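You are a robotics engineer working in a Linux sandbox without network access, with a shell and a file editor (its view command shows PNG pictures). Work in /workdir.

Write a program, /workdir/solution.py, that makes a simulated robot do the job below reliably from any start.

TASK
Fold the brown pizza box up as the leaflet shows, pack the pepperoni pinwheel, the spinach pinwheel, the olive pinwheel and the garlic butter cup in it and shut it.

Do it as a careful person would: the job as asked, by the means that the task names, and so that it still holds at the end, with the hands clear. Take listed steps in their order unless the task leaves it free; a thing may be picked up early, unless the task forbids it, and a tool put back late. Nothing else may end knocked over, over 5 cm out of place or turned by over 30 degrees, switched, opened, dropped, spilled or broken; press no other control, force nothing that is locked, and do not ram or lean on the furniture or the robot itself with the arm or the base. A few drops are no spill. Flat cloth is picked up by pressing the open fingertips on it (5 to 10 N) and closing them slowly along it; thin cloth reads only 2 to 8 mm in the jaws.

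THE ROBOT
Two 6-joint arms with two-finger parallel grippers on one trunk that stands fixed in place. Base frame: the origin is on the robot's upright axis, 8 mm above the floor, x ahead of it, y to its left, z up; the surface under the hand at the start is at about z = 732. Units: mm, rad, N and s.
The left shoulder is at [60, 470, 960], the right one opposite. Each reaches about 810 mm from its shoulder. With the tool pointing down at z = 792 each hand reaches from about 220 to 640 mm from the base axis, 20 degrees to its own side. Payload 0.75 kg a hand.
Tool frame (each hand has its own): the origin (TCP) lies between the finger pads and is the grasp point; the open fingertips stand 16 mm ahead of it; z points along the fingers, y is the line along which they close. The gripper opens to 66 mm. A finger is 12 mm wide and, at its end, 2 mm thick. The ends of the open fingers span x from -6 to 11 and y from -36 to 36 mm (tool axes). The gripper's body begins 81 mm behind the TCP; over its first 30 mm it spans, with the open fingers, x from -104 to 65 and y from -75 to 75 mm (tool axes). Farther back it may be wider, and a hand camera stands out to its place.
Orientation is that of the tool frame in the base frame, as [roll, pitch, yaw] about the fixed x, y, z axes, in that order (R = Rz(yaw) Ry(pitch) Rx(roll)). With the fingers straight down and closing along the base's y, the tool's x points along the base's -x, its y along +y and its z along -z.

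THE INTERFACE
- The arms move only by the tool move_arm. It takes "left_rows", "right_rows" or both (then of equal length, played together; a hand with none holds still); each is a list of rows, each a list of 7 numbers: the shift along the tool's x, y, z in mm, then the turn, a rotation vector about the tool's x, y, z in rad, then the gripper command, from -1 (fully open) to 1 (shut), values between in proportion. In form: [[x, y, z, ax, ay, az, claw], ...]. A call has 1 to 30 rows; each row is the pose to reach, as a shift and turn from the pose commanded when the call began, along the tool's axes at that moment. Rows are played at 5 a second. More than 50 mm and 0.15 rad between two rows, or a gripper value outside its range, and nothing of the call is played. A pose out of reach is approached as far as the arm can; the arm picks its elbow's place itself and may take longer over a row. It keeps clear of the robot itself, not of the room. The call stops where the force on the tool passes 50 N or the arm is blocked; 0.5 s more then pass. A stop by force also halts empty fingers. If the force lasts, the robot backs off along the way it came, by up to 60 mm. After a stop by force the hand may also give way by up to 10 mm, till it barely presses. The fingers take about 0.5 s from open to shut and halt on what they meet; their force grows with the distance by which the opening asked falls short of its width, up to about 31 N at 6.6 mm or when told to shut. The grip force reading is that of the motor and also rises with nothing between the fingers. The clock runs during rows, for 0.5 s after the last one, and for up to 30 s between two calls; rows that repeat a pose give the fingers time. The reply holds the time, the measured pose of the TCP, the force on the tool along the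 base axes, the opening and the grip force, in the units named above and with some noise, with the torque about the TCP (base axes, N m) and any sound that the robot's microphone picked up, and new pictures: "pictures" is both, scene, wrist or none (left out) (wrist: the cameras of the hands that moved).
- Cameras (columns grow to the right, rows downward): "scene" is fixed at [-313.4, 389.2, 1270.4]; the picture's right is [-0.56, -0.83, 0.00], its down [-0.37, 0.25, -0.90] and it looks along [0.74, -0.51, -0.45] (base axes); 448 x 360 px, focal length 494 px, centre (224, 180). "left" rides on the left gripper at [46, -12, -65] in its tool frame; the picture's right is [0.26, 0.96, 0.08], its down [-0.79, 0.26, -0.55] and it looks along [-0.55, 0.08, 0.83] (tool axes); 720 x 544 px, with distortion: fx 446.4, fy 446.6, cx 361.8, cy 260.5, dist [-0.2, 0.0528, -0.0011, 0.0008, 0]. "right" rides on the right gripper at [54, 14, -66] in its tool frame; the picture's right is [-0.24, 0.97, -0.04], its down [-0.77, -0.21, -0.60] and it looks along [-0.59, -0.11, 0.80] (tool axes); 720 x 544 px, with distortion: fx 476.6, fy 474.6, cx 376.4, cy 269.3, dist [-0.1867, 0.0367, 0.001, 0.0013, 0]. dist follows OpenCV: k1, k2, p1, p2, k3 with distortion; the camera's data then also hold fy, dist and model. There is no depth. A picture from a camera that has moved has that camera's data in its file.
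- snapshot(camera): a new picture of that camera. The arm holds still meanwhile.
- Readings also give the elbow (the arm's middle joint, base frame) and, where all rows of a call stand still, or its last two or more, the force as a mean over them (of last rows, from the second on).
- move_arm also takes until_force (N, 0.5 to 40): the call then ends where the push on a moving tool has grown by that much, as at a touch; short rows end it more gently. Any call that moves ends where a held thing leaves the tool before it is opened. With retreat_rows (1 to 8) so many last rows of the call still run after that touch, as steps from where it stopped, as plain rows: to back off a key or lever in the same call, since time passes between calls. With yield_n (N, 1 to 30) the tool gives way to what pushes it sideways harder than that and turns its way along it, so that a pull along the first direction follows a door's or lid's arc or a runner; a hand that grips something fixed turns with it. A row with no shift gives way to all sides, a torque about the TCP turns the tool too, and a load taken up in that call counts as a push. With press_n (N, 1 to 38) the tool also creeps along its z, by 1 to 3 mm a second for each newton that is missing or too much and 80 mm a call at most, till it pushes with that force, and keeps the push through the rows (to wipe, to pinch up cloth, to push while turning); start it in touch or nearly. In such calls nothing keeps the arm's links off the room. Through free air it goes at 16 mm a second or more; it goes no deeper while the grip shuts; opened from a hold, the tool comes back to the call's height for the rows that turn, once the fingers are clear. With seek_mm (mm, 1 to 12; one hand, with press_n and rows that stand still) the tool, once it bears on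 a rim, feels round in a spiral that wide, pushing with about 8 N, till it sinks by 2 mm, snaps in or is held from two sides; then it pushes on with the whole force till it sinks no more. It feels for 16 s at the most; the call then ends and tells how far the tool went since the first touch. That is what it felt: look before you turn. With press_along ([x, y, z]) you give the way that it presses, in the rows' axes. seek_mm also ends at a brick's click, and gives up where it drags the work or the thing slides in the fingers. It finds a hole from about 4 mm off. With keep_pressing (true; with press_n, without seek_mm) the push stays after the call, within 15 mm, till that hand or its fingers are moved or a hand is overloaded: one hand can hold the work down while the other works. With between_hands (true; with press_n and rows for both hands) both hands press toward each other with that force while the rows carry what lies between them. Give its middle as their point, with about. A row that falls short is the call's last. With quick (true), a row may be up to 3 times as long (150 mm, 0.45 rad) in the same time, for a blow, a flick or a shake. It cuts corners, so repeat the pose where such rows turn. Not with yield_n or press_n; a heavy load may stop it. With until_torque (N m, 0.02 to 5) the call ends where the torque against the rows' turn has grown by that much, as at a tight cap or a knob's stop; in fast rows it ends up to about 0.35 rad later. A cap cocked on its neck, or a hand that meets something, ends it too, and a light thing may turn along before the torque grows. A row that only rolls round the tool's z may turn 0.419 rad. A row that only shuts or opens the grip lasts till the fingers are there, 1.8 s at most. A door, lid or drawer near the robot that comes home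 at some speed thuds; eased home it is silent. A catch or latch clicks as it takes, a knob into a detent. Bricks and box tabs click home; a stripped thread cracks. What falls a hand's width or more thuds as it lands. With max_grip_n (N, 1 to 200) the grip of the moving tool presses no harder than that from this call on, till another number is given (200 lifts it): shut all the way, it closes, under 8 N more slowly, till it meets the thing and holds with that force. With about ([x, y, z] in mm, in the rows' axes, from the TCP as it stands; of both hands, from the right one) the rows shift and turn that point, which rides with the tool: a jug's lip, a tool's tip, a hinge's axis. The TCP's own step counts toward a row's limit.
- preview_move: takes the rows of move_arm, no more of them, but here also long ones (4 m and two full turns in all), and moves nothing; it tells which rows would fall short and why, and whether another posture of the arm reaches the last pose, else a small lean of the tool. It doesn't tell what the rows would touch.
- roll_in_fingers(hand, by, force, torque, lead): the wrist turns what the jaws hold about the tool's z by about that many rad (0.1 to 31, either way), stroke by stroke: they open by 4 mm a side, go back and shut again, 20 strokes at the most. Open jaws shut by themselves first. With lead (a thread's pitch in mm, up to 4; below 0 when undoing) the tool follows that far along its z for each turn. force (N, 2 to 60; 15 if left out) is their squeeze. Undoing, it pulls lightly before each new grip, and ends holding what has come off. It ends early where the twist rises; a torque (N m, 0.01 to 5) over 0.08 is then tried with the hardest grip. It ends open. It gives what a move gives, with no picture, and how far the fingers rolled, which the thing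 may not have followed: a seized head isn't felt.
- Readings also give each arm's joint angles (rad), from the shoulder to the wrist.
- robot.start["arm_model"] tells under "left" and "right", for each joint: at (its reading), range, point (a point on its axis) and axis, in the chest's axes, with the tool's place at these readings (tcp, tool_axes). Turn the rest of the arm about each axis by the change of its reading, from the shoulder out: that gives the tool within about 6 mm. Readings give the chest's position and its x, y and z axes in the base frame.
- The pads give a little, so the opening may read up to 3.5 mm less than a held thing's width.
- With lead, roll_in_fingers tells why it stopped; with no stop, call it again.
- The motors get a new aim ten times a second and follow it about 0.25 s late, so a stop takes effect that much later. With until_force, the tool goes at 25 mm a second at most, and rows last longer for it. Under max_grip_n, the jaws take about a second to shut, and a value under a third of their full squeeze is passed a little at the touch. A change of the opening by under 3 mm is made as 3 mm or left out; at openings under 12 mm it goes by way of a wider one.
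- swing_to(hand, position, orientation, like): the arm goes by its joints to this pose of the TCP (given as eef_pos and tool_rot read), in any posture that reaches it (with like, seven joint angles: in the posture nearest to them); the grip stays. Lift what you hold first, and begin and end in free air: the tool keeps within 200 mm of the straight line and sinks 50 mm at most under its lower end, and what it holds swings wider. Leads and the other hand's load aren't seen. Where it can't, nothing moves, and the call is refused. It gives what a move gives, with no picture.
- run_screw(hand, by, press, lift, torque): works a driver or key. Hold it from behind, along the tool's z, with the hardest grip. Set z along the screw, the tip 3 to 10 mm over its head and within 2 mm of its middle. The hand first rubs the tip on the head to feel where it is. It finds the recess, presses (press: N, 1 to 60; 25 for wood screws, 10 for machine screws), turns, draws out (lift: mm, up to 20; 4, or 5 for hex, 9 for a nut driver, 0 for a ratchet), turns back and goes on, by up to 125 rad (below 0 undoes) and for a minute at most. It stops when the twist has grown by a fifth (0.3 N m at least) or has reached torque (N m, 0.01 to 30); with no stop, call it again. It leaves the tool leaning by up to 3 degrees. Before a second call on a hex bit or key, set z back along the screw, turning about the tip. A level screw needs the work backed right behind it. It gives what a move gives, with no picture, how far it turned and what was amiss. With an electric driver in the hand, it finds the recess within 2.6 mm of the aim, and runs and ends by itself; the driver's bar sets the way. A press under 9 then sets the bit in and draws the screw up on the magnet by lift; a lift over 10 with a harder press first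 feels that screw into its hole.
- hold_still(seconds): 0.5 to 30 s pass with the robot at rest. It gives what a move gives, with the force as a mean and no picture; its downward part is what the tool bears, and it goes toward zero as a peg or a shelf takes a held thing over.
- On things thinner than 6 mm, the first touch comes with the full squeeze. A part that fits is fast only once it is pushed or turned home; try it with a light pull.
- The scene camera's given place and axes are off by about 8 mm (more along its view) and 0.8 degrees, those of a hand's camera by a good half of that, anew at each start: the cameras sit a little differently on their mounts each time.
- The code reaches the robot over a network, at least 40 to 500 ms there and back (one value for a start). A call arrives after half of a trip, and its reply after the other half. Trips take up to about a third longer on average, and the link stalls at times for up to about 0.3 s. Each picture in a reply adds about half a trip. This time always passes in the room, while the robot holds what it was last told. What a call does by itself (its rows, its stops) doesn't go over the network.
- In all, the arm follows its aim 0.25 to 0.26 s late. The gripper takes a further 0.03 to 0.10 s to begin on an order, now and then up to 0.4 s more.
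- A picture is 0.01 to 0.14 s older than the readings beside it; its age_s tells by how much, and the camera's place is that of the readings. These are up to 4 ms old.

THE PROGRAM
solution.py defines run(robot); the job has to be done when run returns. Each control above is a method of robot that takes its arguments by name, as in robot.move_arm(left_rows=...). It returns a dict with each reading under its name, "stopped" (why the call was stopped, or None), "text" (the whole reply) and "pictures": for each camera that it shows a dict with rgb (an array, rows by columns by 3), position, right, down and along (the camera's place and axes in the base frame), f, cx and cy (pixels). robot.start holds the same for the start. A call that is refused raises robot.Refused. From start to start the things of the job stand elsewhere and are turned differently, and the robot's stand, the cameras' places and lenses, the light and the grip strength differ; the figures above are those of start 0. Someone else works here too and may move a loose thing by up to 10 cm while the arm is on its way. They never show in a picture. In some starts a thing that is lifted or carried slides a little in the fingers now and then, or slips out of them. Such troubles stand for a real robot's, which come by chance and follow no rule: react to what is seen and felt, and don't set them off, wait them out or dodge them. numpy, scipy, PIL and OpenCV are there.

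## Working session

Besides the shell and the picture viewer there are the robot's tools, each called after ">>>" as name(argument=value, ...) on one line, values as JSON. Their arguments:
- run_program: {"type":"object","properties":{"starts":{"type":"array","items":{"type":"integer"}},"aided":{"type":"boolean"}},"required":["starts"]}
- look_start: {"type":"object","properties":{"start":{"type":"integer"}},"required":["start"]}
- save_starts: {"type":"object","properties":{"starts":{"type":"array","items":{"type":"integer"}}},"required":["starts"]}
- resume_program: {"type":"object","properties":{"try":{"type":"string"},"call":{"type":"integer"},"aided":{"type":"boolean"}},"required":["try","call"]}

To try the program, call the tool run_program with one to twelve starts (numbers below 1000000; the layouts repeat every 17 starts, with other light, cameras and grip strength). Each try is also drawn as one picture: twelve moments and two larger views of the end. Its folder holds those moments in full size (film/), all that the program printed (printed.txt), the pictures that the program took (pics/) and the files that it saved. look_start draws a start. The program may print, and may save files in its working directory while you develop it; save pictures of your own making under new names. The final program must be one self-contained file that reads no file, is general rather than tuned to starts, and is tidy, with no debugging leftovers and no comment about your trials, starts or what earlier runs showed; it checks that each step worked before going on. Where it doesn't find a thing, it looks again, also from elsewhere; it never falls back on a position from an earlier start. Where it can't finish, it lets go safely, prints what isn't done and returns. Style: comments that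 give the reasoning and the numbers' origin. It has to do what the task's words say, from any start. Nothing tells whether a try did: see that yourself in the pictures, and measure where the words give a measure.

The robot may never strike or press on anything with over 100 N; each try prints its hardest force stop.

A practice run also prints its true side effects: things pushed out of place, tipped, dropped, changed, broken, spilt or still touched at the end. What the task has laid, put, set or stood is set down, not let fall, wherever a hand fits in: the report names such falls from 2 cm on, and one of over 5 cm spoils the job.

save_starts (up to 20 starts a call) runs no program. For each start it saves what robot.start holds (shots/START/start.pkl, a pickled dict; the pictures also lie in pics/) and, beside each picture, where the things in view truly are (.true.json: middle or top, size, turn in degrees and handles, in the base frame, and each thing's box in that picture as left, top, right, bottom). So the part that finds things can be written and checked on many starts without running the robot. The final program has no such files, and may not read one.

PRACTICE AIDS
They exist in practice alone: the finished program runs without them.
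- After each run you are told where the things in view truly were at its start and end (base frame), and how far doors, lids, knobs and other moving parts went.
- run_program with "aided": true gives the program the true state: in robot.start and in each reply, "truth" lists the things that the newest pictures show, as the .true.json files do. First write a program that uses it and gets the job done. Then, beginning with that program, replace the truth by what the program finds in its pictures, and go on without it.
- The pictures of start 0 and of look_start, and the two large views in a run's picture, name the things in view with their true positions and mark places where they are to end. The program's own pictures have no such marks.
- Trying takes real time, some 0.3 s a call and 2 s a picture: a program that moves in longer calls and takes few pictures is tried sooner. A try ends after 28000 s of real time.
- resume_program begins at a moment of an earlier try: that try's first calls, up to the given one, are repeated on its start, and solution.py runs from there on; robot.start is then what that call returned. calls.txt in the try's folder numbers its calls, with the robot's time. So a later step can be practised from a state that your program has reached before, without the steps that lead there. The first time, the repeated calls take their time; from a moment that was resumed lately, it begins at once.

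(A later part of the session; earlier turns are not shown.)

```bash
cd /workdir && cat src/70_job.py src/80_pack.py
```

```text
# --------------------------------------------------------------------------- looking and moving about

BENCH_X, BENCH_Z = 186, 858  # the robot keeps its hands out of x < 175, z < 850; the rest is for joint offsets
FULL_GRIP = 200


def clear_of_bench(pose):
    """Whether the hand's rail, its camera and the housing opposite stay off the robot's stand."""
    blocks = (((-33, 33), (-75, 75), (-110, -81)), ((40, 65), (-26, 26), (-85, -58)),
              ((-104, -55), (-24, 24), (-135, -93)))
    corners = apply(pose, [(x, y, z) for xs, ys, zs in blocks for x in xs for y in ys for z in zs])
    return not np.any((corners[:, 0] < BENCH_X) & (corners[:, 2] < BENCH_Z))


def leaning(toward, degrees, camera_side):
    """Tool axes with the fingers down and the hand's body leaning toward a level direction."""
    return pointing(-sin(degrees) * unit(toward) - cos(degrees) * Z, camera_side)


class Station:
    """The robot at the table: it knows where the box is, and how to get the hands there."""

    def __init__(self, robot):
        self.rig = Rig(robot)
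        self.left, self.right = self.arms = [self.rig.arms[name] for name in HANDS]
        self.cameras = {arm: HandCamera(self.rig, arm) for arm in self.arms}
        self.play = self.rig.play
        self.box = Box(shift((380, -150, 742)))  # the middle of where it is searched for
        self.surveys = []

    @property
    def table(self):
        return self.box.pose[2, 3] - HALF_CARD

    def other(self, arm):
        return self.left if arm is self.right else self.right

    def lifted(self, pose, height):
        """The pose, raised if need be till the fingertips are so high over the table."""
        return shift(max(0, self.table + height - apply(pose, TIP)[2]) * Z) @ pose

    def away(self, arm, pose=None):
        """A way up from the work and to a pose in free air; without one, to the arm's own side."""
        way = Way(arm).stay(2 if arm.push.any() else 1, push=0 * Z)
        corners = np.vstack([apply(self.box.panel(name), panel.corners) for name, panel in PANELS.items()])
        near = corners[norm((corners - way.end[:3, 3]) * LEVEL) < 180, 2]
        raised = self.lifted(way.end, max(110, near.max(initial=0) + 40 - self.table))
        way.line(shift(10 * unit((arm.points[0] - raised[:3, 3]) * LEVEL)) @ raised, 150)
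        return way.swing(frame(pointing(-Z, -Y), (350, arm.side * 330, 930)) if pose is None else pose, OPEN)

    def over(self, arm, pose, opening=OPEN, height=75):
        """A way that lifts the hand over the walls and brings it above a pose.

        The arm follows a quarter of a second late, so it pauses at each corner.
        """
        way = Way(arm).stay(2 if arm.push.any() else 1, push=0 * Z)
        if norm(way.end[:3, 3] - pose[:3, 3]) < 20:
            height = 15
        above = self.lifted(pose, height)
        way.line(self.lifted(way.end, height)).stay(1)
        if np.abs(arm.solve(above)[0] - arm.aim).max() < 1:
            return way.line(above, 150, opening).stay(1)
        return way.line(self.lifted(way.end, height + 30)).swing(shift(30 * Z) @ above, opening).stay(1).line(above)

    def let_go(self):
        """After trouble: opens both hands, draws them back along their fingers and takes them away."""
        for _ in range(3):
            with suppress(Failed):
                self.rig.anchor()
                self.play(*(Way(arm).stay(3, max(arm.opening, min(arm.gap + 20, OPEN))) for arm in self.arms),
                          max_grip_n=FULL_GRIP)
                for arm in self.arms:
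                    back = arm.pose() @ shift(-60 * Z)
                    if arm.reaches(back) and clear_of_bench(back):
                        self.play(Way(arm).line(back, 50))
                self.play(*(self.away(arm) for arm in self.arms))
                return

    def view_from(self, arm, *vantage):
        """A list of one view from a vantage, or of none if the arm cannot get there."""
        pose = self.cameras[arm].vantage(*vantage)
        if not arm.reaches(pose):
            return []
        self.play(self.away(arm, pose).stay(1))
        return [self.cameras[arm].look()]

    def survey_blank(self, height):
        """Looks at the flat blank with the wrists turned every way, and calibrates on all such views so far."""
        views = []
        for arm in (self.right, self.left):
            self.play(self.away(self.other(arm), frame(pointing(-Z, -X), (330, -arm.side * 450, 960))))
            along = np.clip(apply(inverse(self.box.pose), arm.points[0])[1] / 5, -20, 100)
            for roll, short, higher in ((-145, 120, 90), (-75, 40, 0), (0, -60, 60), (0, 200, 0), (75, 40, 0), (145, 200, 0)):
                views += self.view_from(arm, apply(self.box.pose, (0, along, 0)), roll, short, height + higher)
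        self.surveys.append((Box(self.box.pose), views))
        calibrate(list(self.cameras.values()), self.surveys)
        self.box = Box(self.surveys[-1][0].pose)
        return all(borne_out([view for view in views if view.camera.arm is arm], self.box, points=300)
                   for arm in self.arms)

    def find_blank(self):
        pictures = self.rig.robot.start["pictures"]
        views = [View(pictures["scene"])] + [self.cameras[arm].view(pictures[arm.name]) for arm in self.arms]
        self.rig.anchor()
        for _ in range(3):
            self.box = search(views, self.box, (160, 300), 32)
            if self.survey_blank(350):
                return
            views = self.surveys.pop()[1]
        raise Failed("no flat box is seen with its lid toward the right hand")

    def look(self, arms, creases=None, reach=14, views=()):
        """Brings the box up to date from where these hands are or, if that is not conclusive, from above.

        `creases` gives the range of each crease whose angle is not known.
        """
        held = any(arm.push.any() for arm in self.arms)
        views = [*views, *(self.cameras[arm].look() for arm in arms)]
        box = fit_box(views, self.box, creases or {}, 3 if held else reach)
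        if box is None:
            self.look_from_above(creases)
        else:
            self.box = box

    def look_from_above(self, creases=None):
        free = [arm for arm in self.arms if not arm.push.any()]
        views, box = [], None
        for roll in (0, 70, -70):
            for arm in free:
                views += self.view_from(arm, apply(self.box.pose, (0, 90 * arm.side - 60, 0)), roll)
            box = fit_box(views, self.box, creases or {}, 130 if len(free) == 2 else 14)
            if box is not None:
                break
        self.play(*(self.away(arm) for arm in free))
        if box is None:
            raise Failed("the box cannot be made out")
        self.box = box


# --------------------------------------------------------------------------- carrying the food

PIECES = 4
GENTLE_GRIP = 2
GRIP_HEIGHT = 14


class Packer(Folder):
    """Finds the food, takes it out of the way and packs it."""

    food = ()

    def search_food(self, enough, views=()):
        """Looks over the table from one place after another till what is found is enough."""
        views = list(views)
        for arm, x, y, roll in [(self.left, x, y, roll) for roll in (0, 70) for y in (120, 330) for x in (320, 540)] \
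                + [(self.right, x, -120, 0) for x in (320, 540)]:
            found = find_food(views, self.box) if views else []
            if enough(found):
                return found
            self.play(self.away(self.other(arm)))
            views += self.view_from(arm, vec(x, y, self.table), roll)
        found = find_food(views, self.box)
        if not enough(found):
            raise Failed("not all the food is to be seen")
        return found

    def find_piece(self, arm, index):
        """Brings one piece's place up to date: from where the hand is, else from higher up, else from all round."""
        foot, others = self.food[index], self.others(index)

        def unclaimed(found):
            return [seen for seen in found if all(norm(seen - other) > 30 for other in others)]

        views = [self.cameras[arm].look()]
        found = find_food(views, self.box)
        if not any(norm(seen - foot) < 25 for seen in found):
            found = self.search_food(unclaimed, views + self.view_from(arm, foot, 0, 120, 400))
        self.food[index] = min(unclaimed(found), key=lambda seen: norm(seen - foot))

    def others(self, index):
        return self.food[:index] + self.food[index + 1:]

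    def room(self, pose, index):
        """How far the open fingers keep from the other pieces and from the walls, up to what is ample."""
        points = apply(pose, np.vstack([finger_hull(side, OPEN) for side in (1, -1)]))
        low = points[points[:, 2] < self.table + 30]
        gaps = [norm((low - other) * LEVEL).min() - FOOD_RADIUS for other in self.others(index)]
        for name in ("far side", "near side", "front", "inner", "far back ear", "near back ear"):
            if self.box.angles[name] > 45:
                local = apply(inverse(self.box.panel(name)), points)
                heights = local[PANELS[name].outside_by(local) < 3, 2]
                if len(heights):
                    gaps.append(max(heights.min(), -heights.max()) - HALF_CARD)
        return min(gaps + [5])

    def grasps(self, arm, index):
        """Tool poses that take a piece by its sides: those with room first, and of these the most upright."""
        point, found = self.food[index] + GRIP_HEIGHT * Z, []
        inward = unit((arm.points[0] - point) * LEVEL)
        for lean in (0, 8, -8, 16, -16, 24, 30):
            for yaw in (0, 25, -25, 50, -50, 75, -75):
                back = turn(Z, yaw) @ inward
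                axes = leaning(back, lean, back)
                pose = frame(axes, point - axes @ vec(3, 0, 6))
                if clear_of_bench(pose) and all(arm.reaches(shift(up * Z - 12 * inward) @ pose) for up in (0, 60)):
                    found.append(pose)
        return sorted(found, key=lambda pose: -self.room(pose, index))

    def route(self, grasp, place):
        """The poses from a grasp to its place: just over the other food, and higher only at the walls."""
        low, high = 32 * Z, 64 * Z
        move, spin = place[:3, 3] - grasp[:3, 3], rotvec(place[:3, :3] @ grasp[:3, :3].T)
        if self.box.angles["front"] > 45:
            for part in np.linspace(0, 1, 50):
                pose = frame(rot(spin * part) @ grasp[:3, :3], grasp[:3, 3] + move * part)
                if PANELS["floor"].outside_by(apply(inverse(self.box.pose), pose[:3, 3])) < 65:
                    return [shift(low) @ grasp, shift(low) @ pose, shift(high) @ pose, shift(high) @ place, place]
        return [shift(low) @ grasp, shift(low) @ place, place]

    def plan_carry(self, arm, index, targets):
        """A grasp, the route from it and the first free target that it can be taken to; or None."""
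        source, grasps = self.food[index], self.grasps(arm, index)
        for target in targets:
            if any(norm(target - other) < 2 * FOOD_RADIUS for other in self.others(index)):
                continue
            before, after = (np.degrees(np.arctan2(*(p - arm.points[0])[1::-1])) for p in (source, target))
            for grasp in grasps:
                places = [shift(target - source - Z) @ hinge(source, Z, after - before + extra) @ grasp
                          for extra in (0, 15, -15, 30, -30, 45, -45, 60, -60)]
                for place in sorted(filter(clear_of_bench, places), key=lambda pose: -self.room(pose, index)):
                    with suppress(Failed):
                        route, way = self.route(grasp, place), Way(arm).swing(grasp)
                        first = len(way.steps)
                        for pose in route:
                            way.line(pose, 300)
                        if min(step[4] for step in way.steps[first:]) > 0.2:  # a straight wrist would spin round
                            return grasp, route, target
        return None

    def carry(self, arm, grasp, route):
        """Takes a piece along a route and sets it down. If it slips out, the hand ends above that spot."""
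        self.play(Way(arm).line(shift(60 * Z) @ grasp, 30).line(shift(25 * Z) @ grasp, 60).line(grasp, 40))
        self.play(Way(arm).stay(1, opening=0).stay(4), max_grip_n=GENTLE_GRIP)
        width = arm.gap

        def is_lost():
            return arm.gap < max(35, width - 6)

        try:
            for pose in route:
                if not is_lost():
                    level = abs(pose[2, 3] - Way(arm).end[2, 3]) < 15
                    self.play(Way(arm).line(pose, 150 if level else 45), is_lost=is_lost)
        except Failed:  # the piece goes back to where it lay, rather than being let fall
            self.rig.anchor()
            self.play(self.over(arm, grasp, 0, 65).line(grasp, 45), is_lost=is_lost)
        way = Way(arm).stay(1, opening=OPEN).stay(2)
        self.play(way.line(self.lifted(way.end, 70)))

    def bring(self, index, targets):
        """Takes a piece to one of these places; what only the right hand reaches is first put between the hands."""
        between = [vec(x, y, self.table) for y in (20, 70, 120, 250) for x in (370, 450)]
        between = [p for p in between if apply(inverse(self.box.pose), p)[1] > FRONT + 70
                   and all(norm(p - other) > 76 for other in self.others(index))]
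        for _ in range(10):
            source = self.food[index]
            if any(norm((source - target) * LEVEL) < 10 for target in targets):
                return
            arm, plan = self.left, self.plan_carry(self.left, index, targets)
            if plan is None:
                arm, plan = self.right, self.plan_carry(self.right, index, between)
            if plan is None:
                raise Failed("a piece lies where neither hand can take it")
            grasp, route, target = plan
            self.play(self.away(self.other(arm)))
            lookout = grasp @ shift(20 * X)
            self.play(self.over(arm, lookout, height=65))
            self.find_piece(arm, index)
            moved = self.food[index] - source
            if norm(moved) < 8 and norm((Way(arm).end - lookout)[:2, 3]) < 5:
                self.carry(arm, shift(moved) @ grasp, [shift(moved) @ route[0]] + route[1:])
                self.food[index] = apply(Way(arm).end, TIP) * LEVEL + target[2] * Z
                self.find_piece(arm, index)
        raise Failed("a piece does not stay in the hand")

    def clear_table(self):
        self.food = self.search_food(lambda found: len(found) >= PIECES, () if self.food else self.surveys[0][1])[:PIECES]
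        self.food.sort(key=lambda foot: -foot[1])
        for index in range(PIECES):
            self.bring(index, [vec(x, y, self.table) for y in (395, 478) for x in (570, 490, 410)])
        self.play(*(self.away(arm) for arm in self.arms), max_grip_n=FULL_GRIP)

    def pack(self):
        self.food.sort(key=lambda foot: foot[1])
        for index in range(PIECES):
            self.bring(index, apply(self.box.pose, [(x, y, HALF_CARD) for y in (-41, 29) for x in (35, -35)]))
        self.look_from_above()
        self.food = self.search_food(lambda found: len(found) >= PIECES,
                                     self.view_from(self.left, self.box.pose[:3, 3], 0, 120, 400))
        inside = [foot for foot in self.food if PANELS["floor"].outside_by(apply(inverse(self.box.pose), foot)) < 0]
        if len(inside) < PIECES:
            raise Failed("not all the food is in the box")
```

```bash
cd /workdir && sed -n 1,330p src/75_fold.py
```

```text
# --------------------------------------------------------------------------- folding

SET = 0.6  # a crease held for 8 s keeps this share of its angle; under about 13 degrees it keeps none
LIFTED = 9  # from this angle on, a fingertip fits under a panel's edge


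class Folder(Station):
    """Slides, holds and folds the box."""

    outward = 0

    def holding(self, arm, x, y, lean=32):
        """The pose with both fingertips on the card, which keep it from turning, and the hand leaning to its own side."""
        behind = Y * arm.side
        return self.box.pose @ tip_at((x, y, HALF_CARD + 5 * sin(lean)), leaning(behind, lean, -behind))

    def press(self, arm, pose, force):
        self.play(self.over(arm, pose).line(shift(12 * Z) @ pose).line(pose, 30).stay(2, push=-force * Z))

    def hold(self, arm, x, y, lean=32, force=18):
        """Presses the box on the table, after a look at where it now is."""
        self.play(self.over(arm, self.holding(arm, x, y, lean)))
        self.look(self.arms)
        self.press(arm, self.holding(arm, x, y, lean), force)

    @property
    def overhang(self):
        """How far the folded flap leans out over the end of the lid."""
        return (FLAP - FLAP_EDGE) * max(0, cos(self.box.angles["flap"])) * (self.box.angles["flap"] > 45)

    def end_contact(self, arm, clearance=None):
        """The tool pose, in the box's frame, with a fingertip at this arm's end of the box.

        Without a clearance, it is where the finger can come down freely.
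        """
        if arm is self.left:
            y, z, lean = (INNER_EDGE, -1, 30) if self.box.angles["front"] < 45 else (FRONT + HALF_CARD, 9, 30)
        else:
            y, z, lean = (FLAP_EDGE, -1, 7) if self.box.angles["flap"] < 45 else (FLAP - HALF_CARD, -1, 12)
        if clearance is None:
            clearance = 10 + self.overhang * (arm is self.right)
        return tip_at((15, y + arm.side * clearance, z), leaning(arm.side * Y, lean, -X), arm.side * OPEN / 2)

    def slide(self, arms, move, spin):
        begin = self.box.pose
        down = {self.left: -5 * Z * (self.box.angles["front"] < 45), self.right: -5 * Z}
        beside = {arm: begin @ self.end_contact(arm) for arm in arms}
        self.play(*(self.over(arm, beside[arm]).line(shift(12 * Z) @ beside[arm])
                    .line(begin @ self.end_contact(arm, 10), 30).stay(2, push=down[arm]) for arm in arms))
        rows = int((norm(move) + 6 * abs(spin)) / 8) + 2
        path = [frame(turn(Z, spin * part) @ begin[:3, :3], begin[:3, 3] + move * part)
                for part in np.linspace(0, 1, rows)]
        ways = []
        for arm in arms:
            contact = self.end_contact(arm, 0)
            drag = 4 * unit(((path[-1] - begin) @ contact)[:3, 3])
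            way = Way(arm).through([begin @ self.end_contact(arm, gap) for gap in (7, 4, 2, 0)])
            grip = down[arm] - 5 * arm.side * begin[:3, 1]
            ways.append(way.stay(3, push=grip).stay(1, push=grip + drag).through([pose @ contact for pose in path]))
        self.play(*ways)
        self.box.pose = path[-1]
        self.play(*(Way(arm).line(path[-1] @ self.end_contact(arm), 30, push=down[arm] / 3).by(80 * Z, push=0 * Z)
                    for arm in arms))

    def move_box(self, x, y, yaw):
        """Slides the box to a place between the fingertips of both hands."""
        for _ in range(10):
            begin = self.box.pose
            move, spin = vec(x, y, begin[2, 3]) - begin[:3, 3], yaw - np.degrees(rotvec(begin[:3, :3])[2])
            if abs(move[0]) < 10 and abs(move[1]) < 15 and abs(spin) < 3:
                return
            arms = self.arms
            if not self.left.reaches(shift(-15 * Y) @ begin @ self.end_contact(self.left, 0)):
                arms, move, spin = [self.right], 70 * begin[:3, 1], 0
            self.play(*(self.over(arm, begin @ self.end_contact(arm)) for arm in arms))
            self.look(arms)
            if norm(self.box.pose[:3, 3] - begin[:3, 3]) < 8:
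                self.slide(arms, move, spin)
                self.look(arms, reach=32)
        raise Failed("the box does not slide to where both hands reach it")

    def crease(self, name, along):
        """A frame on a crease: x points out along the unfolded panel, z to where it folds."""
        panel = PANELS[name]
        out = np.cross(Z, panel.axis)
        axes = np.column_stack([out, np.cross(Z, out), Z])
        return self.box.panel(panel.parent) @ frame(axes, panel.point + np.abs(panel.axis) * along)

    def scoop(self, name, along, camera_side, lean=12):
        """A function that gives the pose with the outer fingertip at (out, up) from a crease."""
        crease = self.crease(name, along)
        axes = leaning(crease[:3, 0], lean, self.box.pose[:3, :3] @ camera_side)
        side = OPEN / 2 * np.sign(axes[:, 1] @ crease[:3, 0])
        return lambda out, up: tip_at(apply(crease, (out, 0, up)), axes, side)

    def prise_up(self, arm, name, length, along, camera_side, to, force):
        """Lifts the edge of a panel that lies flat on the table, `length` from its crease."""
        for more in (0, 1.5, 3, 4.5, 4.5):
            self.play(self.over(arm, self.scoop(name, along, camera_side)(length, 0)))
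            self.look([arm])
            if self.walk_under(arm, self.crease(name, along), length, camera_side, to, force + more):
                return
        raise Failed(f"the finger keeps slipping off the {name}")

    def walk_under(self, arm, crease, length, camera_side, to, force):
        axes, outward, aside = crease[:3, :3], crease[:3, 0], self.box.pose[:3, :3] @ camera_side
        holder = self.other(arm)

        def at(angle, lean, tilt, yaw, off=0 * X):
            slopes = np.tan(np.radians((lean, tilt, yaw)))
            tool = pointing(slopes[1] * aside - slopes[0] * outward - Z, aside - slopes[2] * outward)
            edge = apply(crease, turn(-Y, angle) @ (length, 0, -HALF_CARD) + off)
            return tip_at(edge - 5 * tool[:, 0], tool, OPEN / 2 * np.sign(tool[:, 1] @ outward))

        def brace(newtons):
            return Way(holder).stay(3).stay(5, push=holder.push * Z + newtons * outward)

        corner, stepped, under = (10, 0, 14), (10, 15, 14), (16, 15, -5)
        beside = at(0, *corner, (7 + self.overhang, 0, 14))
        way = self.over(arm, beside).line(beside)
        self.play(way.line(at(0, *corner, 7 * X), 30).stay(2, push=-8 * Z))
        way = Way(arm).line(at(0, *corner), 15).stay(5, push=axes @ (-force, 0, -8))
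        way.line(at(0, *corner, Z), 1, push=-force * outward)
        self.play(way.line(at(0, *corner, 3.7 * Z), 5, push=axes @ (-force, 0, 1)), brace(force - 3))
        self.play(Way(arm).line(at(0, *stepped, 4 * Z), 15).stay(2).line(at(0, *under, 4.5 * Z), 15))
        if arm.lag @ outward > 9:
            self.play(Way(arm).by(20 * Z, 30, push=0 * Z), brace(0))
            return False
        way = Way(arm).stay(2, push=axes @ (-8, 0, 1))
        for angle in np.linspace(np.degrees(7 / length), to, 8):
            way.line(at(angle, *under), 6 + angle / 3, push=axes @ turn(-Y, angle) @ (-8, 0, 3))
        self.play(way, brace(4))
        return True

    def touching(self, name, angle, pose, hull):
        """Moves a pose along a panel's normal till a finger just touches its outer face."""
        panel = self.box.folded({name: angle}).panel(name)
        local = apply(inverse(panel) @ pose, hull)
        depth = local[PANELS[name].outside_by(local) < 0, 2].max(initial=local[:4, 2].max())
        pose = shift(-(depth + HALF_CARD) * panel[:3, 2]) @ pose
        return pose @ shift(-max(0, self.table + 3 - apply(pose, hull)[:, 2].min()) * Z)

    def bend(self, arm, name, at, radius, to, force, most, opening=OPEN, dwell=8):
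        """Pushes a panel round its crease, keeps it there till the crease has set, and lets it back."""
        axes, begin = self.crease(name, 0)[:3, :3], self.box.angles[name]
        hull = finger_hull(np.sign(at(radius, 0)[:3, 1] @ axes @ (1, 0, -1)), opening, 1)

        def pose(angle):
            return self.touching(name, angle, at(radius * cos(angle), radius * sin(angle)), hull)

        def off(angle):
            return shift(12 * unit(axes @ turn(-Y, angle) @ -Z * LEVEL)) @ pose(angle)

        way = self.over(arm, off(begin), opening, 70).line(off(begin)).stay(1)
        for angle in np.linspace(begin, to, int(abs(to - begin) / 8) + 2):
            way.line(pose(angle), 50, push=axes @ turn(-Y, angle) @ (-2 * force * max(0, 1 - angle / 60), 0, force))
        self.play(way, max_grip_n=FULL_GRIP)
        normal, until = axes @ turn(-Y, to) @ Z, self.rig.reply["clock"] + dwell
        while self.rig.reply["clock"] < until:
            force = np.clip(force + 0.8 * arm.lag @ normal, 0, most)
            self.play(Way(arm).stay(2, push=force * normal))
        way, rest = Way(arm), max(begin, SET * to)
        for angle in np.linspace(to, rest - 8, 5)[1:]:
            way.line(pose(angle), 60, push=0 * Z)
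        self.play(way.line(off(rest - 8)).line(self.lifted(way.end, 75)))
        self.box.angles[name] = rest

    def raise_panel(self, arm, name, length, alongs, camera_side, to, most, wanted):
        for _ in range(6):
            if self.box.angles[name] >= wanted:
                return
            outward, views = self.crease(name, 0)[:3, 0], []
            if self.box.angles[name] < LIFTED:
                self.box.angles[name] = 0
                self.prise_up(arm, name, length, alongs[0], camera_side, 43, 13.5)
                self.rig.wait(3)
                self.play(Way(arm).by(26 * outward, 30, push=0 * Z))
            else:
                self.bend(arm, name, self.scoop(name, alongs[1], camera_side), length - 11, to, 4, most, dwell=13)
                views.append(self.cameras[arm].look())
                self.play(Way(arm).by(30 * Z - 45 * outward + 25 * arm.side * Y).stay(1))
                to, wanted = to + 2, wanted - 5
                self.box.angles.update(dict.fromkeys(hanging_on([name])[1:], -7))
            self.look([arm], {name: (0, 120)}, views=views)
        raise Failed(f"the {name} does not stand up")

    def raise_side(self, name):
        side, x, place = (1, -25, FIRST_PLACE) if name == "far side" else (-1, 15, (414 + self.outward, 20, -9))
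        self.move_box(*place)
        self.hold(self.right, x, -12)
        self.raise_panel(self.left, name, SIDE_EDGE - SIDE, (45, 82), -Y, 147, 24, 81)

    def fold_ear(self, arm, name):
        behind, opening = self.box.pose[:3, 1] * arm.side, 32

        def at(out, up):
            crease = self.crease(name, np.sign(PANELS[name].corners[0, 0]) * (SIDE + 14))
            outside = unit(crease[:3, :3] @ (up, 0, -out))
            axes = leaning((outside + 0.5 * behind) * LEVEL, 14, -behind)
            return tip_at(apply(crease, (out, 0, up)), axes, -opening / 2 * np.sign(axes[:, 1] @ crease[:3, 2]))

        for to in (140, 143, 146):
            self.bend(arm, name, at, 45, to, 1, 2, opening)
            self.look([arm], {name: (-36, 120)})
            if self.box.angles[name] > 72:
                return
        raise Failed(f"the {name} does not stay folded")

    def fold_ears(self, end):
        arm = self.left if end == "front" else self.right
        self.move_box(*TRAY_PLACE)
        self.play(self.away(arm))
        self.hold(self.other(arm), 0, -30 if end == "front" else 20, force=12)
        for name in (f"far {end} ear", f"near {end} ear"):
            if self.box.angles[name] < 72:
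                self.fold_ear(arm, name)

    def raise_front(self):
        arm, angle = self.left, self.box.angles["front"]
        if angle < LIFTED:
            self.box.angles["front"] = 0
            self.move_box(*TRAY_PLACE)
        self.play(self.away(arm))
        self.hold(self.right, 0, -19)
        if angle < LIFTED:
            self.prise_up(arm, "front", INNER_EDGE - FRONT, 0, -X, 20, 11.5)
        at, inward = self.scoop("front", 0, -X, 38), -self.box.pose[:3, 1]
        way = Way(arm) if angle < LIFTED else self.over(arm, at(125, 8)).line(at(125, 8)).line(at(95, 8), 40)
        way.line(at(98 * cos(32), 98 * sin(32)), 30, push=inward).stay(2).line(at(32, 24), 40).stay(2)
        self.play(way.line(at(18, 36), 40, push=3 * inward).line(at(HALF_CARD, 40), 40, push=5 * inward))
        self.rig.wait(8)
        self.play(Way(arm).line(at(60, 60), 70, push=0 * Z).line(at(140, 80)))
        self.look([arm], {"front": (0, 90)})
        if self.box.angles["front"] < 35:
            raise Failed("the front wall does not stay up")

    def right_sides(self):
        for name in ("far side", "near side"):
            at = self.scoop(name, 74, -Y, 0)
            self.play(self.over(self.left, at(20, 60), height=105))
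            self.bend(self.left, name, at, 38, 94, 2, 3, dwell=1)

    def astride(self, out, up, opening, lean):
        """The left hand astride the front wall, with its inner fingertip at (out, up) from the wall's foot."""
        crease = self.crease("front", 30)
        axes = leaning(crease[:3, 0], lean, -self.box.pose[:3, 0])
        return tip_at(apply(crease, (out, 0, up)), axes, -opening / 2 * np.sign(axes[:, 1] @ crease[:3, 0]))

    def roll_over(self):
        arm, outward = self.left, self.box.pose[:3, 1]
        if not self.right.push.any():
            self.hold(self.right, 0, -19)
        self.right_sides()
        if self.box.angles["top"] + self.box.angles["inner"] < 60:
            path = [(86 * cos(angle), 86 * sin(angle), 46, 15) for angle in (35, 50, 60, 70, 80, 90)]
        else:
            path = [(out - 52, up + 41, OPEN, 38) for out, up in ((90, 24), (32, 24), (18, 36), (4, 44))]
        way = self.over(arm, self.astride(100, *path[0][1:]), path[0][2], 115).line(self.astride(100, *path[0][1:]))
        for point in path:
            way.line(self.astride(*point), 50)
        self.play(way, max_grip_n=FULL_GRIP)
        for angle, radius in ((60, 32), (40, 26), (20, 22), (0, 22), (-20, 28), (-40, 36)):
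            out = -7 - radius * cos(angle) - HALF_CARD * sin(-angle)
            up = 51 + (radius + 3 * (angle > 0)) * sin(angle) + HALF_CARD * cos(angle)
            lean = np.interp(angle, (-50, 0), (0, 15))
            opening = (6 - out) / cos(lean) if angle < 0 else 44
            push = np.interp(angle, (0, 60), (7, 3)) * (-sin(angle) * outward - cos(angle) * Z)
            self.play(Way(arm).line(self.astride(out, up, opening, lean), 15, opening, push).stay(15 if angle == 0 else 1))
        self.play(Way(self.right).stay(2, push=0 * Z).by(65 * Z - 20 * Y).by(-50 * Y))
        self.rig.heard = ""
        self.play(Way(arm).line(self.astride(-27, 3, 30, -7), 20, 30, -5 * Z).stay(10))
        self.play(Way(arm).stay(1, push=0 * Z).line(self.astride(-3.5, 6, 0, -5), 15, 0).stay(2))
        self.lock_tabs()

    def lock_tabs(self):
        self.box = self.box.slid(0, apply(inverse(self.box.pose) @ self.left.pose(), TIP)[1] - (FRONT - 3), 0)
        self.box.angles.update({name: LOCKED for name in PANELS if name.endswith(("side", "front ear", "front", "top", "inner"))})
        spot = tip_at((-70, FRONT - 5.5, 54), leaning(-X, 22, -Y))
        self.play(self.over(self.right, self.box.pose @ shift(-130 * Y) @ spot, 0, 85)
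                  .line(self.box.pose @ shift(30 * Z) @ spot).stay(1))
        self.box = fit_box([self.cameras[self.right].look()], self.box, {}, 6) or self.box
        self.play(Way(self.right).line(self.box.pose @ shift(12 * Z) @ spot, 40).line(self.box.pose @ spot, 20))
        for force in (18, 25, 31, 31):
            self.play(Way(self.right).stay(6, push=-force * Z).stay(20), Way(self.left).stay(1), max_grip_n=9)
            self.play(Way(self.left).stay(1, opening=14).stay(8), max_grip_n=FULL_GRIP)
            if "click" in self.rig.heard:
                break
            self.play(Way(self.left).stay(1, opening=0).stay(3))
        self.play(Way(self.left).line(self.astride(-22, 18, 36, 0), 30, 36), Way(self.right).stay(4, push=-18 * Z))
        self.rig.wait(4)
        self.play(Way(self.right).stay(4, push=0 * Z).by(30 * Z).stay(1).by(-130 * Y))
        locked = "click" in self.rig.heard
        self.play(Way(self.left).line(self.astride(-36, 18, OPEN, 8), 30, OPEN))
        if not locked:
            self.press(self.right, self.holding(self.right, 0, -19), 12)
        self.play(Way(self.left).by(90 * Z, 50))
        self.play(self.away(self.left))
        if not locked:
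            self.box.angles["top"] = 35
            raise Failed("the tabs do not click into their slots")

    def raise_back(self, dwell):
        """Lifts the lid by its far end till the back wall stands, and lets it back to where it rests."""
        arm, flat = self.right, self.box.angles["flap"] < 45
        length = BACK - FLAP_EDGE if flat else BACK - FLAP + HALF_CARD
        self.hold(self.left, 0, 0)
        self.lay_lid()
        self.prise_up(arm, "back", length, 0, -X, np.degrees((16 if flat else 28) / length), 9)
        at = self.scoop("back", 0, -X, 38)
        way = Way(arm).line(at((length - 6) * cos(13), (length - 6) * sin(13)), 30, push=0 * Z).stay(2)
        for angle in range(18, 99, 8):
            way.line(at(208 * cos(angle), 208 * sin(angle)), 70 if angle > 18 else 40)
        self.play(way.line(at(-45, 200), 50))
        self.rig.wait(dwell)
        way = Way(arm)
        for angle, radius in ((85, 208), (70, 208), (55, 208), (40, 212), (36, 300)):
            way.line(at(radius * cos(angle), radius * sin(angle)))
        self.play(way)
        self.box.angles.update(back=36, lid=2)
        self.look_from_above({"back": (0, 60)})
        if self.box.angles["back"] < 15:
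            raise Failed("the back wall does not come up")

    def lay_lid(self):
        """Presses a raised lid back on the table with the inner finger, till its crease has given in."""
        if self.box.angles["back"] > LIFTED:
            poses, radius = [], 225 if self.box.angles["flap"] < 45 else 205
            for angle in np.linspace(55, 0, 8):
                lean = angle / 4 - 4
                at = self.scoop("back", 0, -X, lean)
```

```bash
cd /workdir && sed -n 330,420p src/75_fold.py && cat src/90_run.py src/40_box.py
```

```text
                at = self.scoop("back", 0, -X, lean)
                poses.append(at(radius * cos(angle) + OPEN * cos(lean), radius * sin(angle) - OPEN * sin(lean) + 2))
            way = self.away(self.right, shift(50 * Z) @ poses[0])
            for pose in poses:
                way.line(pose, 70)
            self.play(way.stay(2, push=-4 * Z))
            self.rig.wait(15)
            self.play(Way(self.right).stay(2, push=0 * Z).by(80 * Z))
        self.box.angles.update(back=0, lid=0)

    def crease_back(self):
        if self.box.angles["back"] < 15:
            self.move_box(*LID_PLACE)
            self.raise_back(1)
        else:
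            self.hold(self.left, 0, 0)
        self.lay_lid()

    def fold_wing(self, name):
        side, x, place = (1, -25, LID_PLACE) if name == "far wing" else (-1, 15, (378 + self.outward, 170, 8))
        self.move_box(*place)
        self.hold(self.left, x, -192, lean=26)
        self.raise_panel(self.right, name, WING_EDGE - WING, (-262, -298), Y, 150, 14, 85)

    def fold_flap(self):
        self.move_box(400 + self.outward, 175, 0)
        self.play(self.away(self.right))
        self.hold(self.left, 10, -184, lean=28)
        self.raise_panel(self.right, "flap", FLAP - FLAP_EDGE, (0, -50), -X, 122, 8, 66)

    def open_lid(self):
        if self.box.angles["back"] < LIFTED:
            self.move_box(*PACK_PLACE)
        self.raise_back(8)
        self.play(self.away(self.left))

    def shut(self):
        arm, forward = self.right, self.box.pose[:3, 1]
        back, lid, flap = (self.box.angles[name] for name in ("back", "lid", "flap"))

        def guide(y, up):
            return self.box.pose @ tip_at((0, FRONT + y, up), leaning(Y, 42, -Y)) @ shift(-5 * X)

        def on_flap(angle):
            panel = Box(shift(-FRONT * Y)).folded({"back": 90, "lid": 70, "flap": angle}).panel("flap")
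            return guide(*apply(panel, (0, FLAP - 27, -HALF_CARD))[1:])

        def at(back, lid, along=56):
            point = apply(self.box.folded({"back": back, "lid": lid}).panel("lid"), (0, LID - along, -HALF_CARD))
            axes = leaning(-forward, np.interp(back + lid, (95, 130, 161, 180), (50, 38, 36, 20)), -self.box.pose[:3, 0])
            return tip_at(point, axes, OPEN / 2)

        self.play(self.over(self.left, guide(8, 42)).line(guide(8, 42), 40).line(guide(3, 42), 30))
        behind = shift(10 * Z - 25 * forward) @ at(back - 6, lid, 215)
        self.play(self.away(arm, shift(50 * Z - 20 * forward) @ behind).line(behind).stay(2), max_grip_n=FULL_GRIP)
        way, nearest = Way(arm).line(at(back - 6, lid, 190)), np.interp(lid, (15, 40), (56, 10))
        for part in np.linspace(0, 1, 8):
            angles = back + (90 - back) * part, lid + 16 * part
            way.line(at(*angles, np.interp(sum(angles), (45, 70, 82, 102), (165, 150, 130, nearest))), 40)
        for angle in np.linspace(lid + 16, 71, 4)[1:]:
            way.line(at(90, angle), 30, push=-1.5 * Z)
        self.box.angles.update(back=90, lid=70)
        self.play(way.stay(2))
        way = Way(self.left).line(guide(28, 50)).line(guide(28, 110)).stay(1)
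        for angle in np.linspace(flap - 25, 108, 5):
            way.line(on_flap(angle), 25, push=-3 * forward * (angle > flap))
        self.play(way, Way(arm).stay(len(way.steps) - 4).stay(3, push=3 * forward - 1.5 * Z))
        self.play(Way(arm).line(at(90, 82, 58), 6, push=3 * forward - 3 * Z),
                  Way(self.left).line(guide(-15, 63), 7).stay(4))
        self.play(Way(self.left).line(guide(14, 65), 40, push=0 * Z).stay(1).line(guide(10, 42)).line(guide(3, 42), 30),
                  Way(arm).stay(2, push=-3 * Z))
        self.box.angles.update({name: LOCKED for name in PANELS if not name.endswith(("floor", "tab"))})
        self.play(Way(arm).line(at(90, 90, 60), 12).stay(5, push=3 * forward - 12 * Z))
        self.rig.wait(15)
        self.play(Way(arm).stay(3, push=0 * Z).by(30 * Z - 10 * forward, 10))
        self.play(*(self.away(arm) for arm in self.arms))
        self.rig.wait(20)
        self.look_from_above({"back": (45, 91), "lid": (30, 96)})
        if min(self.box.angles["back"], self.box.angles["lid"]) < 84:
            raise Failed("the lid does not stay shut")


FIRST_PLACE, TRAY_PLACE, LID_PLACE, PACK_PLACE = (375, 105, 0), (392, -15, 0), (370, 140, 0), (394, 70, 0)

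# --------------------------------------------------------------------------- the job

class Job(Packer):
    def begin(self):
        self.find_blank()
        self.outward = max(0, self.box.pose[0, 3] - 412)

    def centre_blank(self):
        self.move_box(*FIRST_PLACE)
        if not self.survey_blank(310):
            self.surveys.pop()
            raise Failed("the views of the blank do not agree")
        self.play(*(self.away(arm) for arm in self.arms))

    def steps(self):
        """What is to be done, in the leaflet's order: its name, how, and the creases that it moves."""
        def ears(end):
            return [f"far {end} ear", f"near {end} ear"]

        return [
            ("finding the box", self.begin, []),
            ("putting the food aside", self.clear_table, []),
            ("bringing the blank between the hands", self.centre_blank, []),
            ("raising the far side", lambda: self.raise_side("far side"), ["far side"]),
            ("raising the near side", lambda: self.raise_side("near side"), ["near side"]),
            ("folding in the front ears", lambda: self.fold_ears("front"), ears("front")),
            ("folding in the back ears", lambda: self.fold_ears("back"), ears("back")),
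            ("raising the front wall", self.raise_front, ["front"]),
            ("rolling the inner wall over", self.roll_over, ["front", "inner"]),
            ("folding up the back wall", self.crease_back, ["back"]),
            ("folding in the far wing", lambda: self.fold_wing("far wing"), ["far wing"]),
            ("folding in the near wing", lambda: self.fold_wing("near wing"), ["near wing"]),
            ("folding in the flap", self.fold_flap, ["flap"]),
            ("raising the lid", self.open_lid, ["back"]),
            ("packing the food", self.pack, []),
            ("shutting the lid", self.shut, ["back", "lid"]),
        ]

    def attempt(self, action, creases):
        for _ in range(2):
            try:
                return action()
            except Failed:
                self.let_go()
                if self.surveys:
                    self.look_from_above({name: (-36 * ("ear" in name), 120) for name in creases})
        return action()


def run(robot):
    job = Job(robot)
    steps = job.steps()
    for index, (_, action, creases) in enumerate(steps):
        try:
            job.attempt(action, creases)
        except Failed as trouble:
            job.let_go()
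            print(f"Stopped: {trouble}. Not done: {', '.join(name for name, _, _ in steps[index:])}.")
            return
    print("The box is folded, packed and shut.")
# --------------------------------------------------------------------------- the box

# The box's frame: the origin is the middle of its floor, half way through the card; x points to
# the side that is far from the robot, y to the front wall, z up. All figures are those of the
# flat blank, measured in rectified pictures.
HALF_CARD = 1.5
SIDE, SIDE_EDGE = 91.0, 141.5
EAR = 93.5
FRONT, WALL_TOP, INNER, INNER_EDGE = 97.0, 147.3, 154.4, 202.0
BACK, LID, FLAP, FLAP_EDGE = -97.0, -147.5, -329.0, -371.0
WING, WING_EDGE = 86.3, 128.2
LOCKED = 90  # a crease given exactly this angle is held there by its neighbours


def _panels():
    """Name: (parent, a point on the crease, its axis, the convex outline, the outline's cut edges)."""
    def band(x0, y0, x1, y1):
        return [(-x0, y0), (x0, y0), (x1, y1), (-x1, y1)]

    panels = {
        "floor": (None, (0, 0), X, band(SIDE, BACK, SIDE, FRONT), ()),
        "front": ("floor", (0, FRONT), X, band(92.5, FRONT, 92.5, WALL_TOP), (1, 3)),
        "top": ("front", (0, WALL_TOP), X, band(88, WALL_TOP, 88, INNER), ()),
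        "inner": ("top", (0, INNER), X, band(88, INNER, 85.5, INNER_EDGE), (1, 2, 3)),
        "back": ("floor", (0, BACK), -X, band(SIDE, BACK, SIDE, LID), (1, 3)),
        "lid": ("back", (0, LID), -X, band(WING, LID, WING, FLAP), ()),
        "flap": ("lid", (0, FLAP), -X, band(81, FLAP, 70, FLAP_EDGE), (1, 2, 3)),
    }
    for name, s in (("far", 1), ("near", -1)):
        half = {
            "side": ("floor", (SIDE, 0), -s * Y, [(SIDE, -EAR), (SIDE_EDGE, -EAR), (SIDE_EDGE, EAR), (SIDE, EAR)], (1,)),
            "front ear": (name + " side", (0, EAR), X,
                          [(94, EAR), (139.3, EAR), (139.3, 133), (130, 152), (94, 152)], (1, 2, 3, 4)),
            "back ear": (name + " side", (0, -EAR), -X,
                         [(94, -EAR), (139.3, -EAR), (139.3, -131), (130, -150), (94, -150)], (1, 2, 3, 4)),
            "tab": ("inner", (0, INNER_EDGE), X, [(33, INNER_EDGE), (67, INNER_EDGE), (67, 205), (33, 205)], (2,)),
            "wing": ("lid", (WING, 0), -s * Y, [(WING, -322), (WING, -152.5), (101, -160), (112, -171), (121, -185),
                                                (WING_EDGE, -200), (WING_EDGE, -305.7)], (1, 2, 3, 4, 5, 6)),
        }
        for part, (parent, point, axis, outline, cuts) in half.items():
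            panels[f"{name} {part}"] = (parent, (s * point[0], point[1]), axis, [(s * x, y) for x, y in outline], cuts)
    return panels


class Panel:
    """A flat piece of card, in the frame of the flat blank."""

    def __init__(self, parent, point, axis, outline, cuts):
        self.parent, self.point, self.axis = parent, vec(*point, 0), axis
        self.corners = np.array([(x, y, 0.0) for x, y in outline])
        sides = np.roll(self.corners, -1, 0) - self.corners
        normals = unit(np.cross(sides, Z))
        normals *= np.sign(dot(self.corners - self.corners.mean(0), normals))[:, None]
        # The panel is where normal . point <= bound for all its faces, the two broad ones last.
        self.normals = np.vstack([normals, Z, -Z])
        self.bounds = np.r_[dot(self.corners, normals), HALF_CARD, HALF_CARD]
        counts = (np.linalg.norm(sides, axis=1) / RIM_STEP).astype(int)
        side = np.repeat(np.arange(len(sides)), counts)
        part = np.concatenate([(np.arange(count) + 0.5) / max(count, 1) for count in counts])
        self.rim = self.corners[side] + sides[side] * part[:, None]
        self.rim_normals, self.rim_is_cut = normals[side], np.isin(side, cuts)

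    def outside_by(self, points):
        """How far points in the panel's plane lie outside its outline; below 0 inside."""
        return (points @ self.normals[:-2].T - self.bounds[:-2]).max(-1)

    def depth(self, eye, rays):
        """How far along each ray the panel is met; infinite where it is missed."""
        slopes = rays @ self.normals.T + 1e-12
        crossings = (self.bounds - self.normals @ eye) / slopes
        enter, leave = np.where(slopes < 0, crossings, 0).max(-1), np.where(slopes > 0, crossings, np.inf).min(-1)
        return np.where(enter < leave, enter, np.inf)


RIM_STEP = 5  # mm between the points of an outline
PANELS = {name: Panel(*data) for name, data in _panels().items()}


def hanging_on(creases):
    """The panels that these creases move."""
    names = list(creases)
    for name, panel in PANELS.items():
        if panel.parent in names and name not in names:
            names.append(name)
    return names


class Box:
    """Where the box stands, and how far each crease is folded, in degrees."""

    def __init__(self, pose, angles=None):
        self.pose = pose
        self.angles = dict(angles or dict.fromkeys(PANELS, 0.0))

    def folded(self, angles):
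        return Box(self.pose, {**self.angles, **angles})

    def slid(self, x, y, yaw):
        return Box(self.pose @ frame(turn(Z, yaw), (x, y, 0)), self.angles)

    def panel(self, name):
        """The pose that takes a panel from the flat blank to where it is."""
        panel = PANELS[name]
        if panel.parent is None:
            return self.pose
        return self.panel(panel.parent) @ hinge(panel.point, panel.axis, self.angles[name])

    def depth(self, eye, points):
        """How far from the eye the nearest card is, looking toward each point."""
        rays, poses = unit(points - eye), {name: self.panel(name) for name in PANELS}
        return np.min([PANELS[name].depth(apply(inverse(pose), eye), rays @ pose[:3, :3])
                       for name, pose in poses.items()], 0)
```

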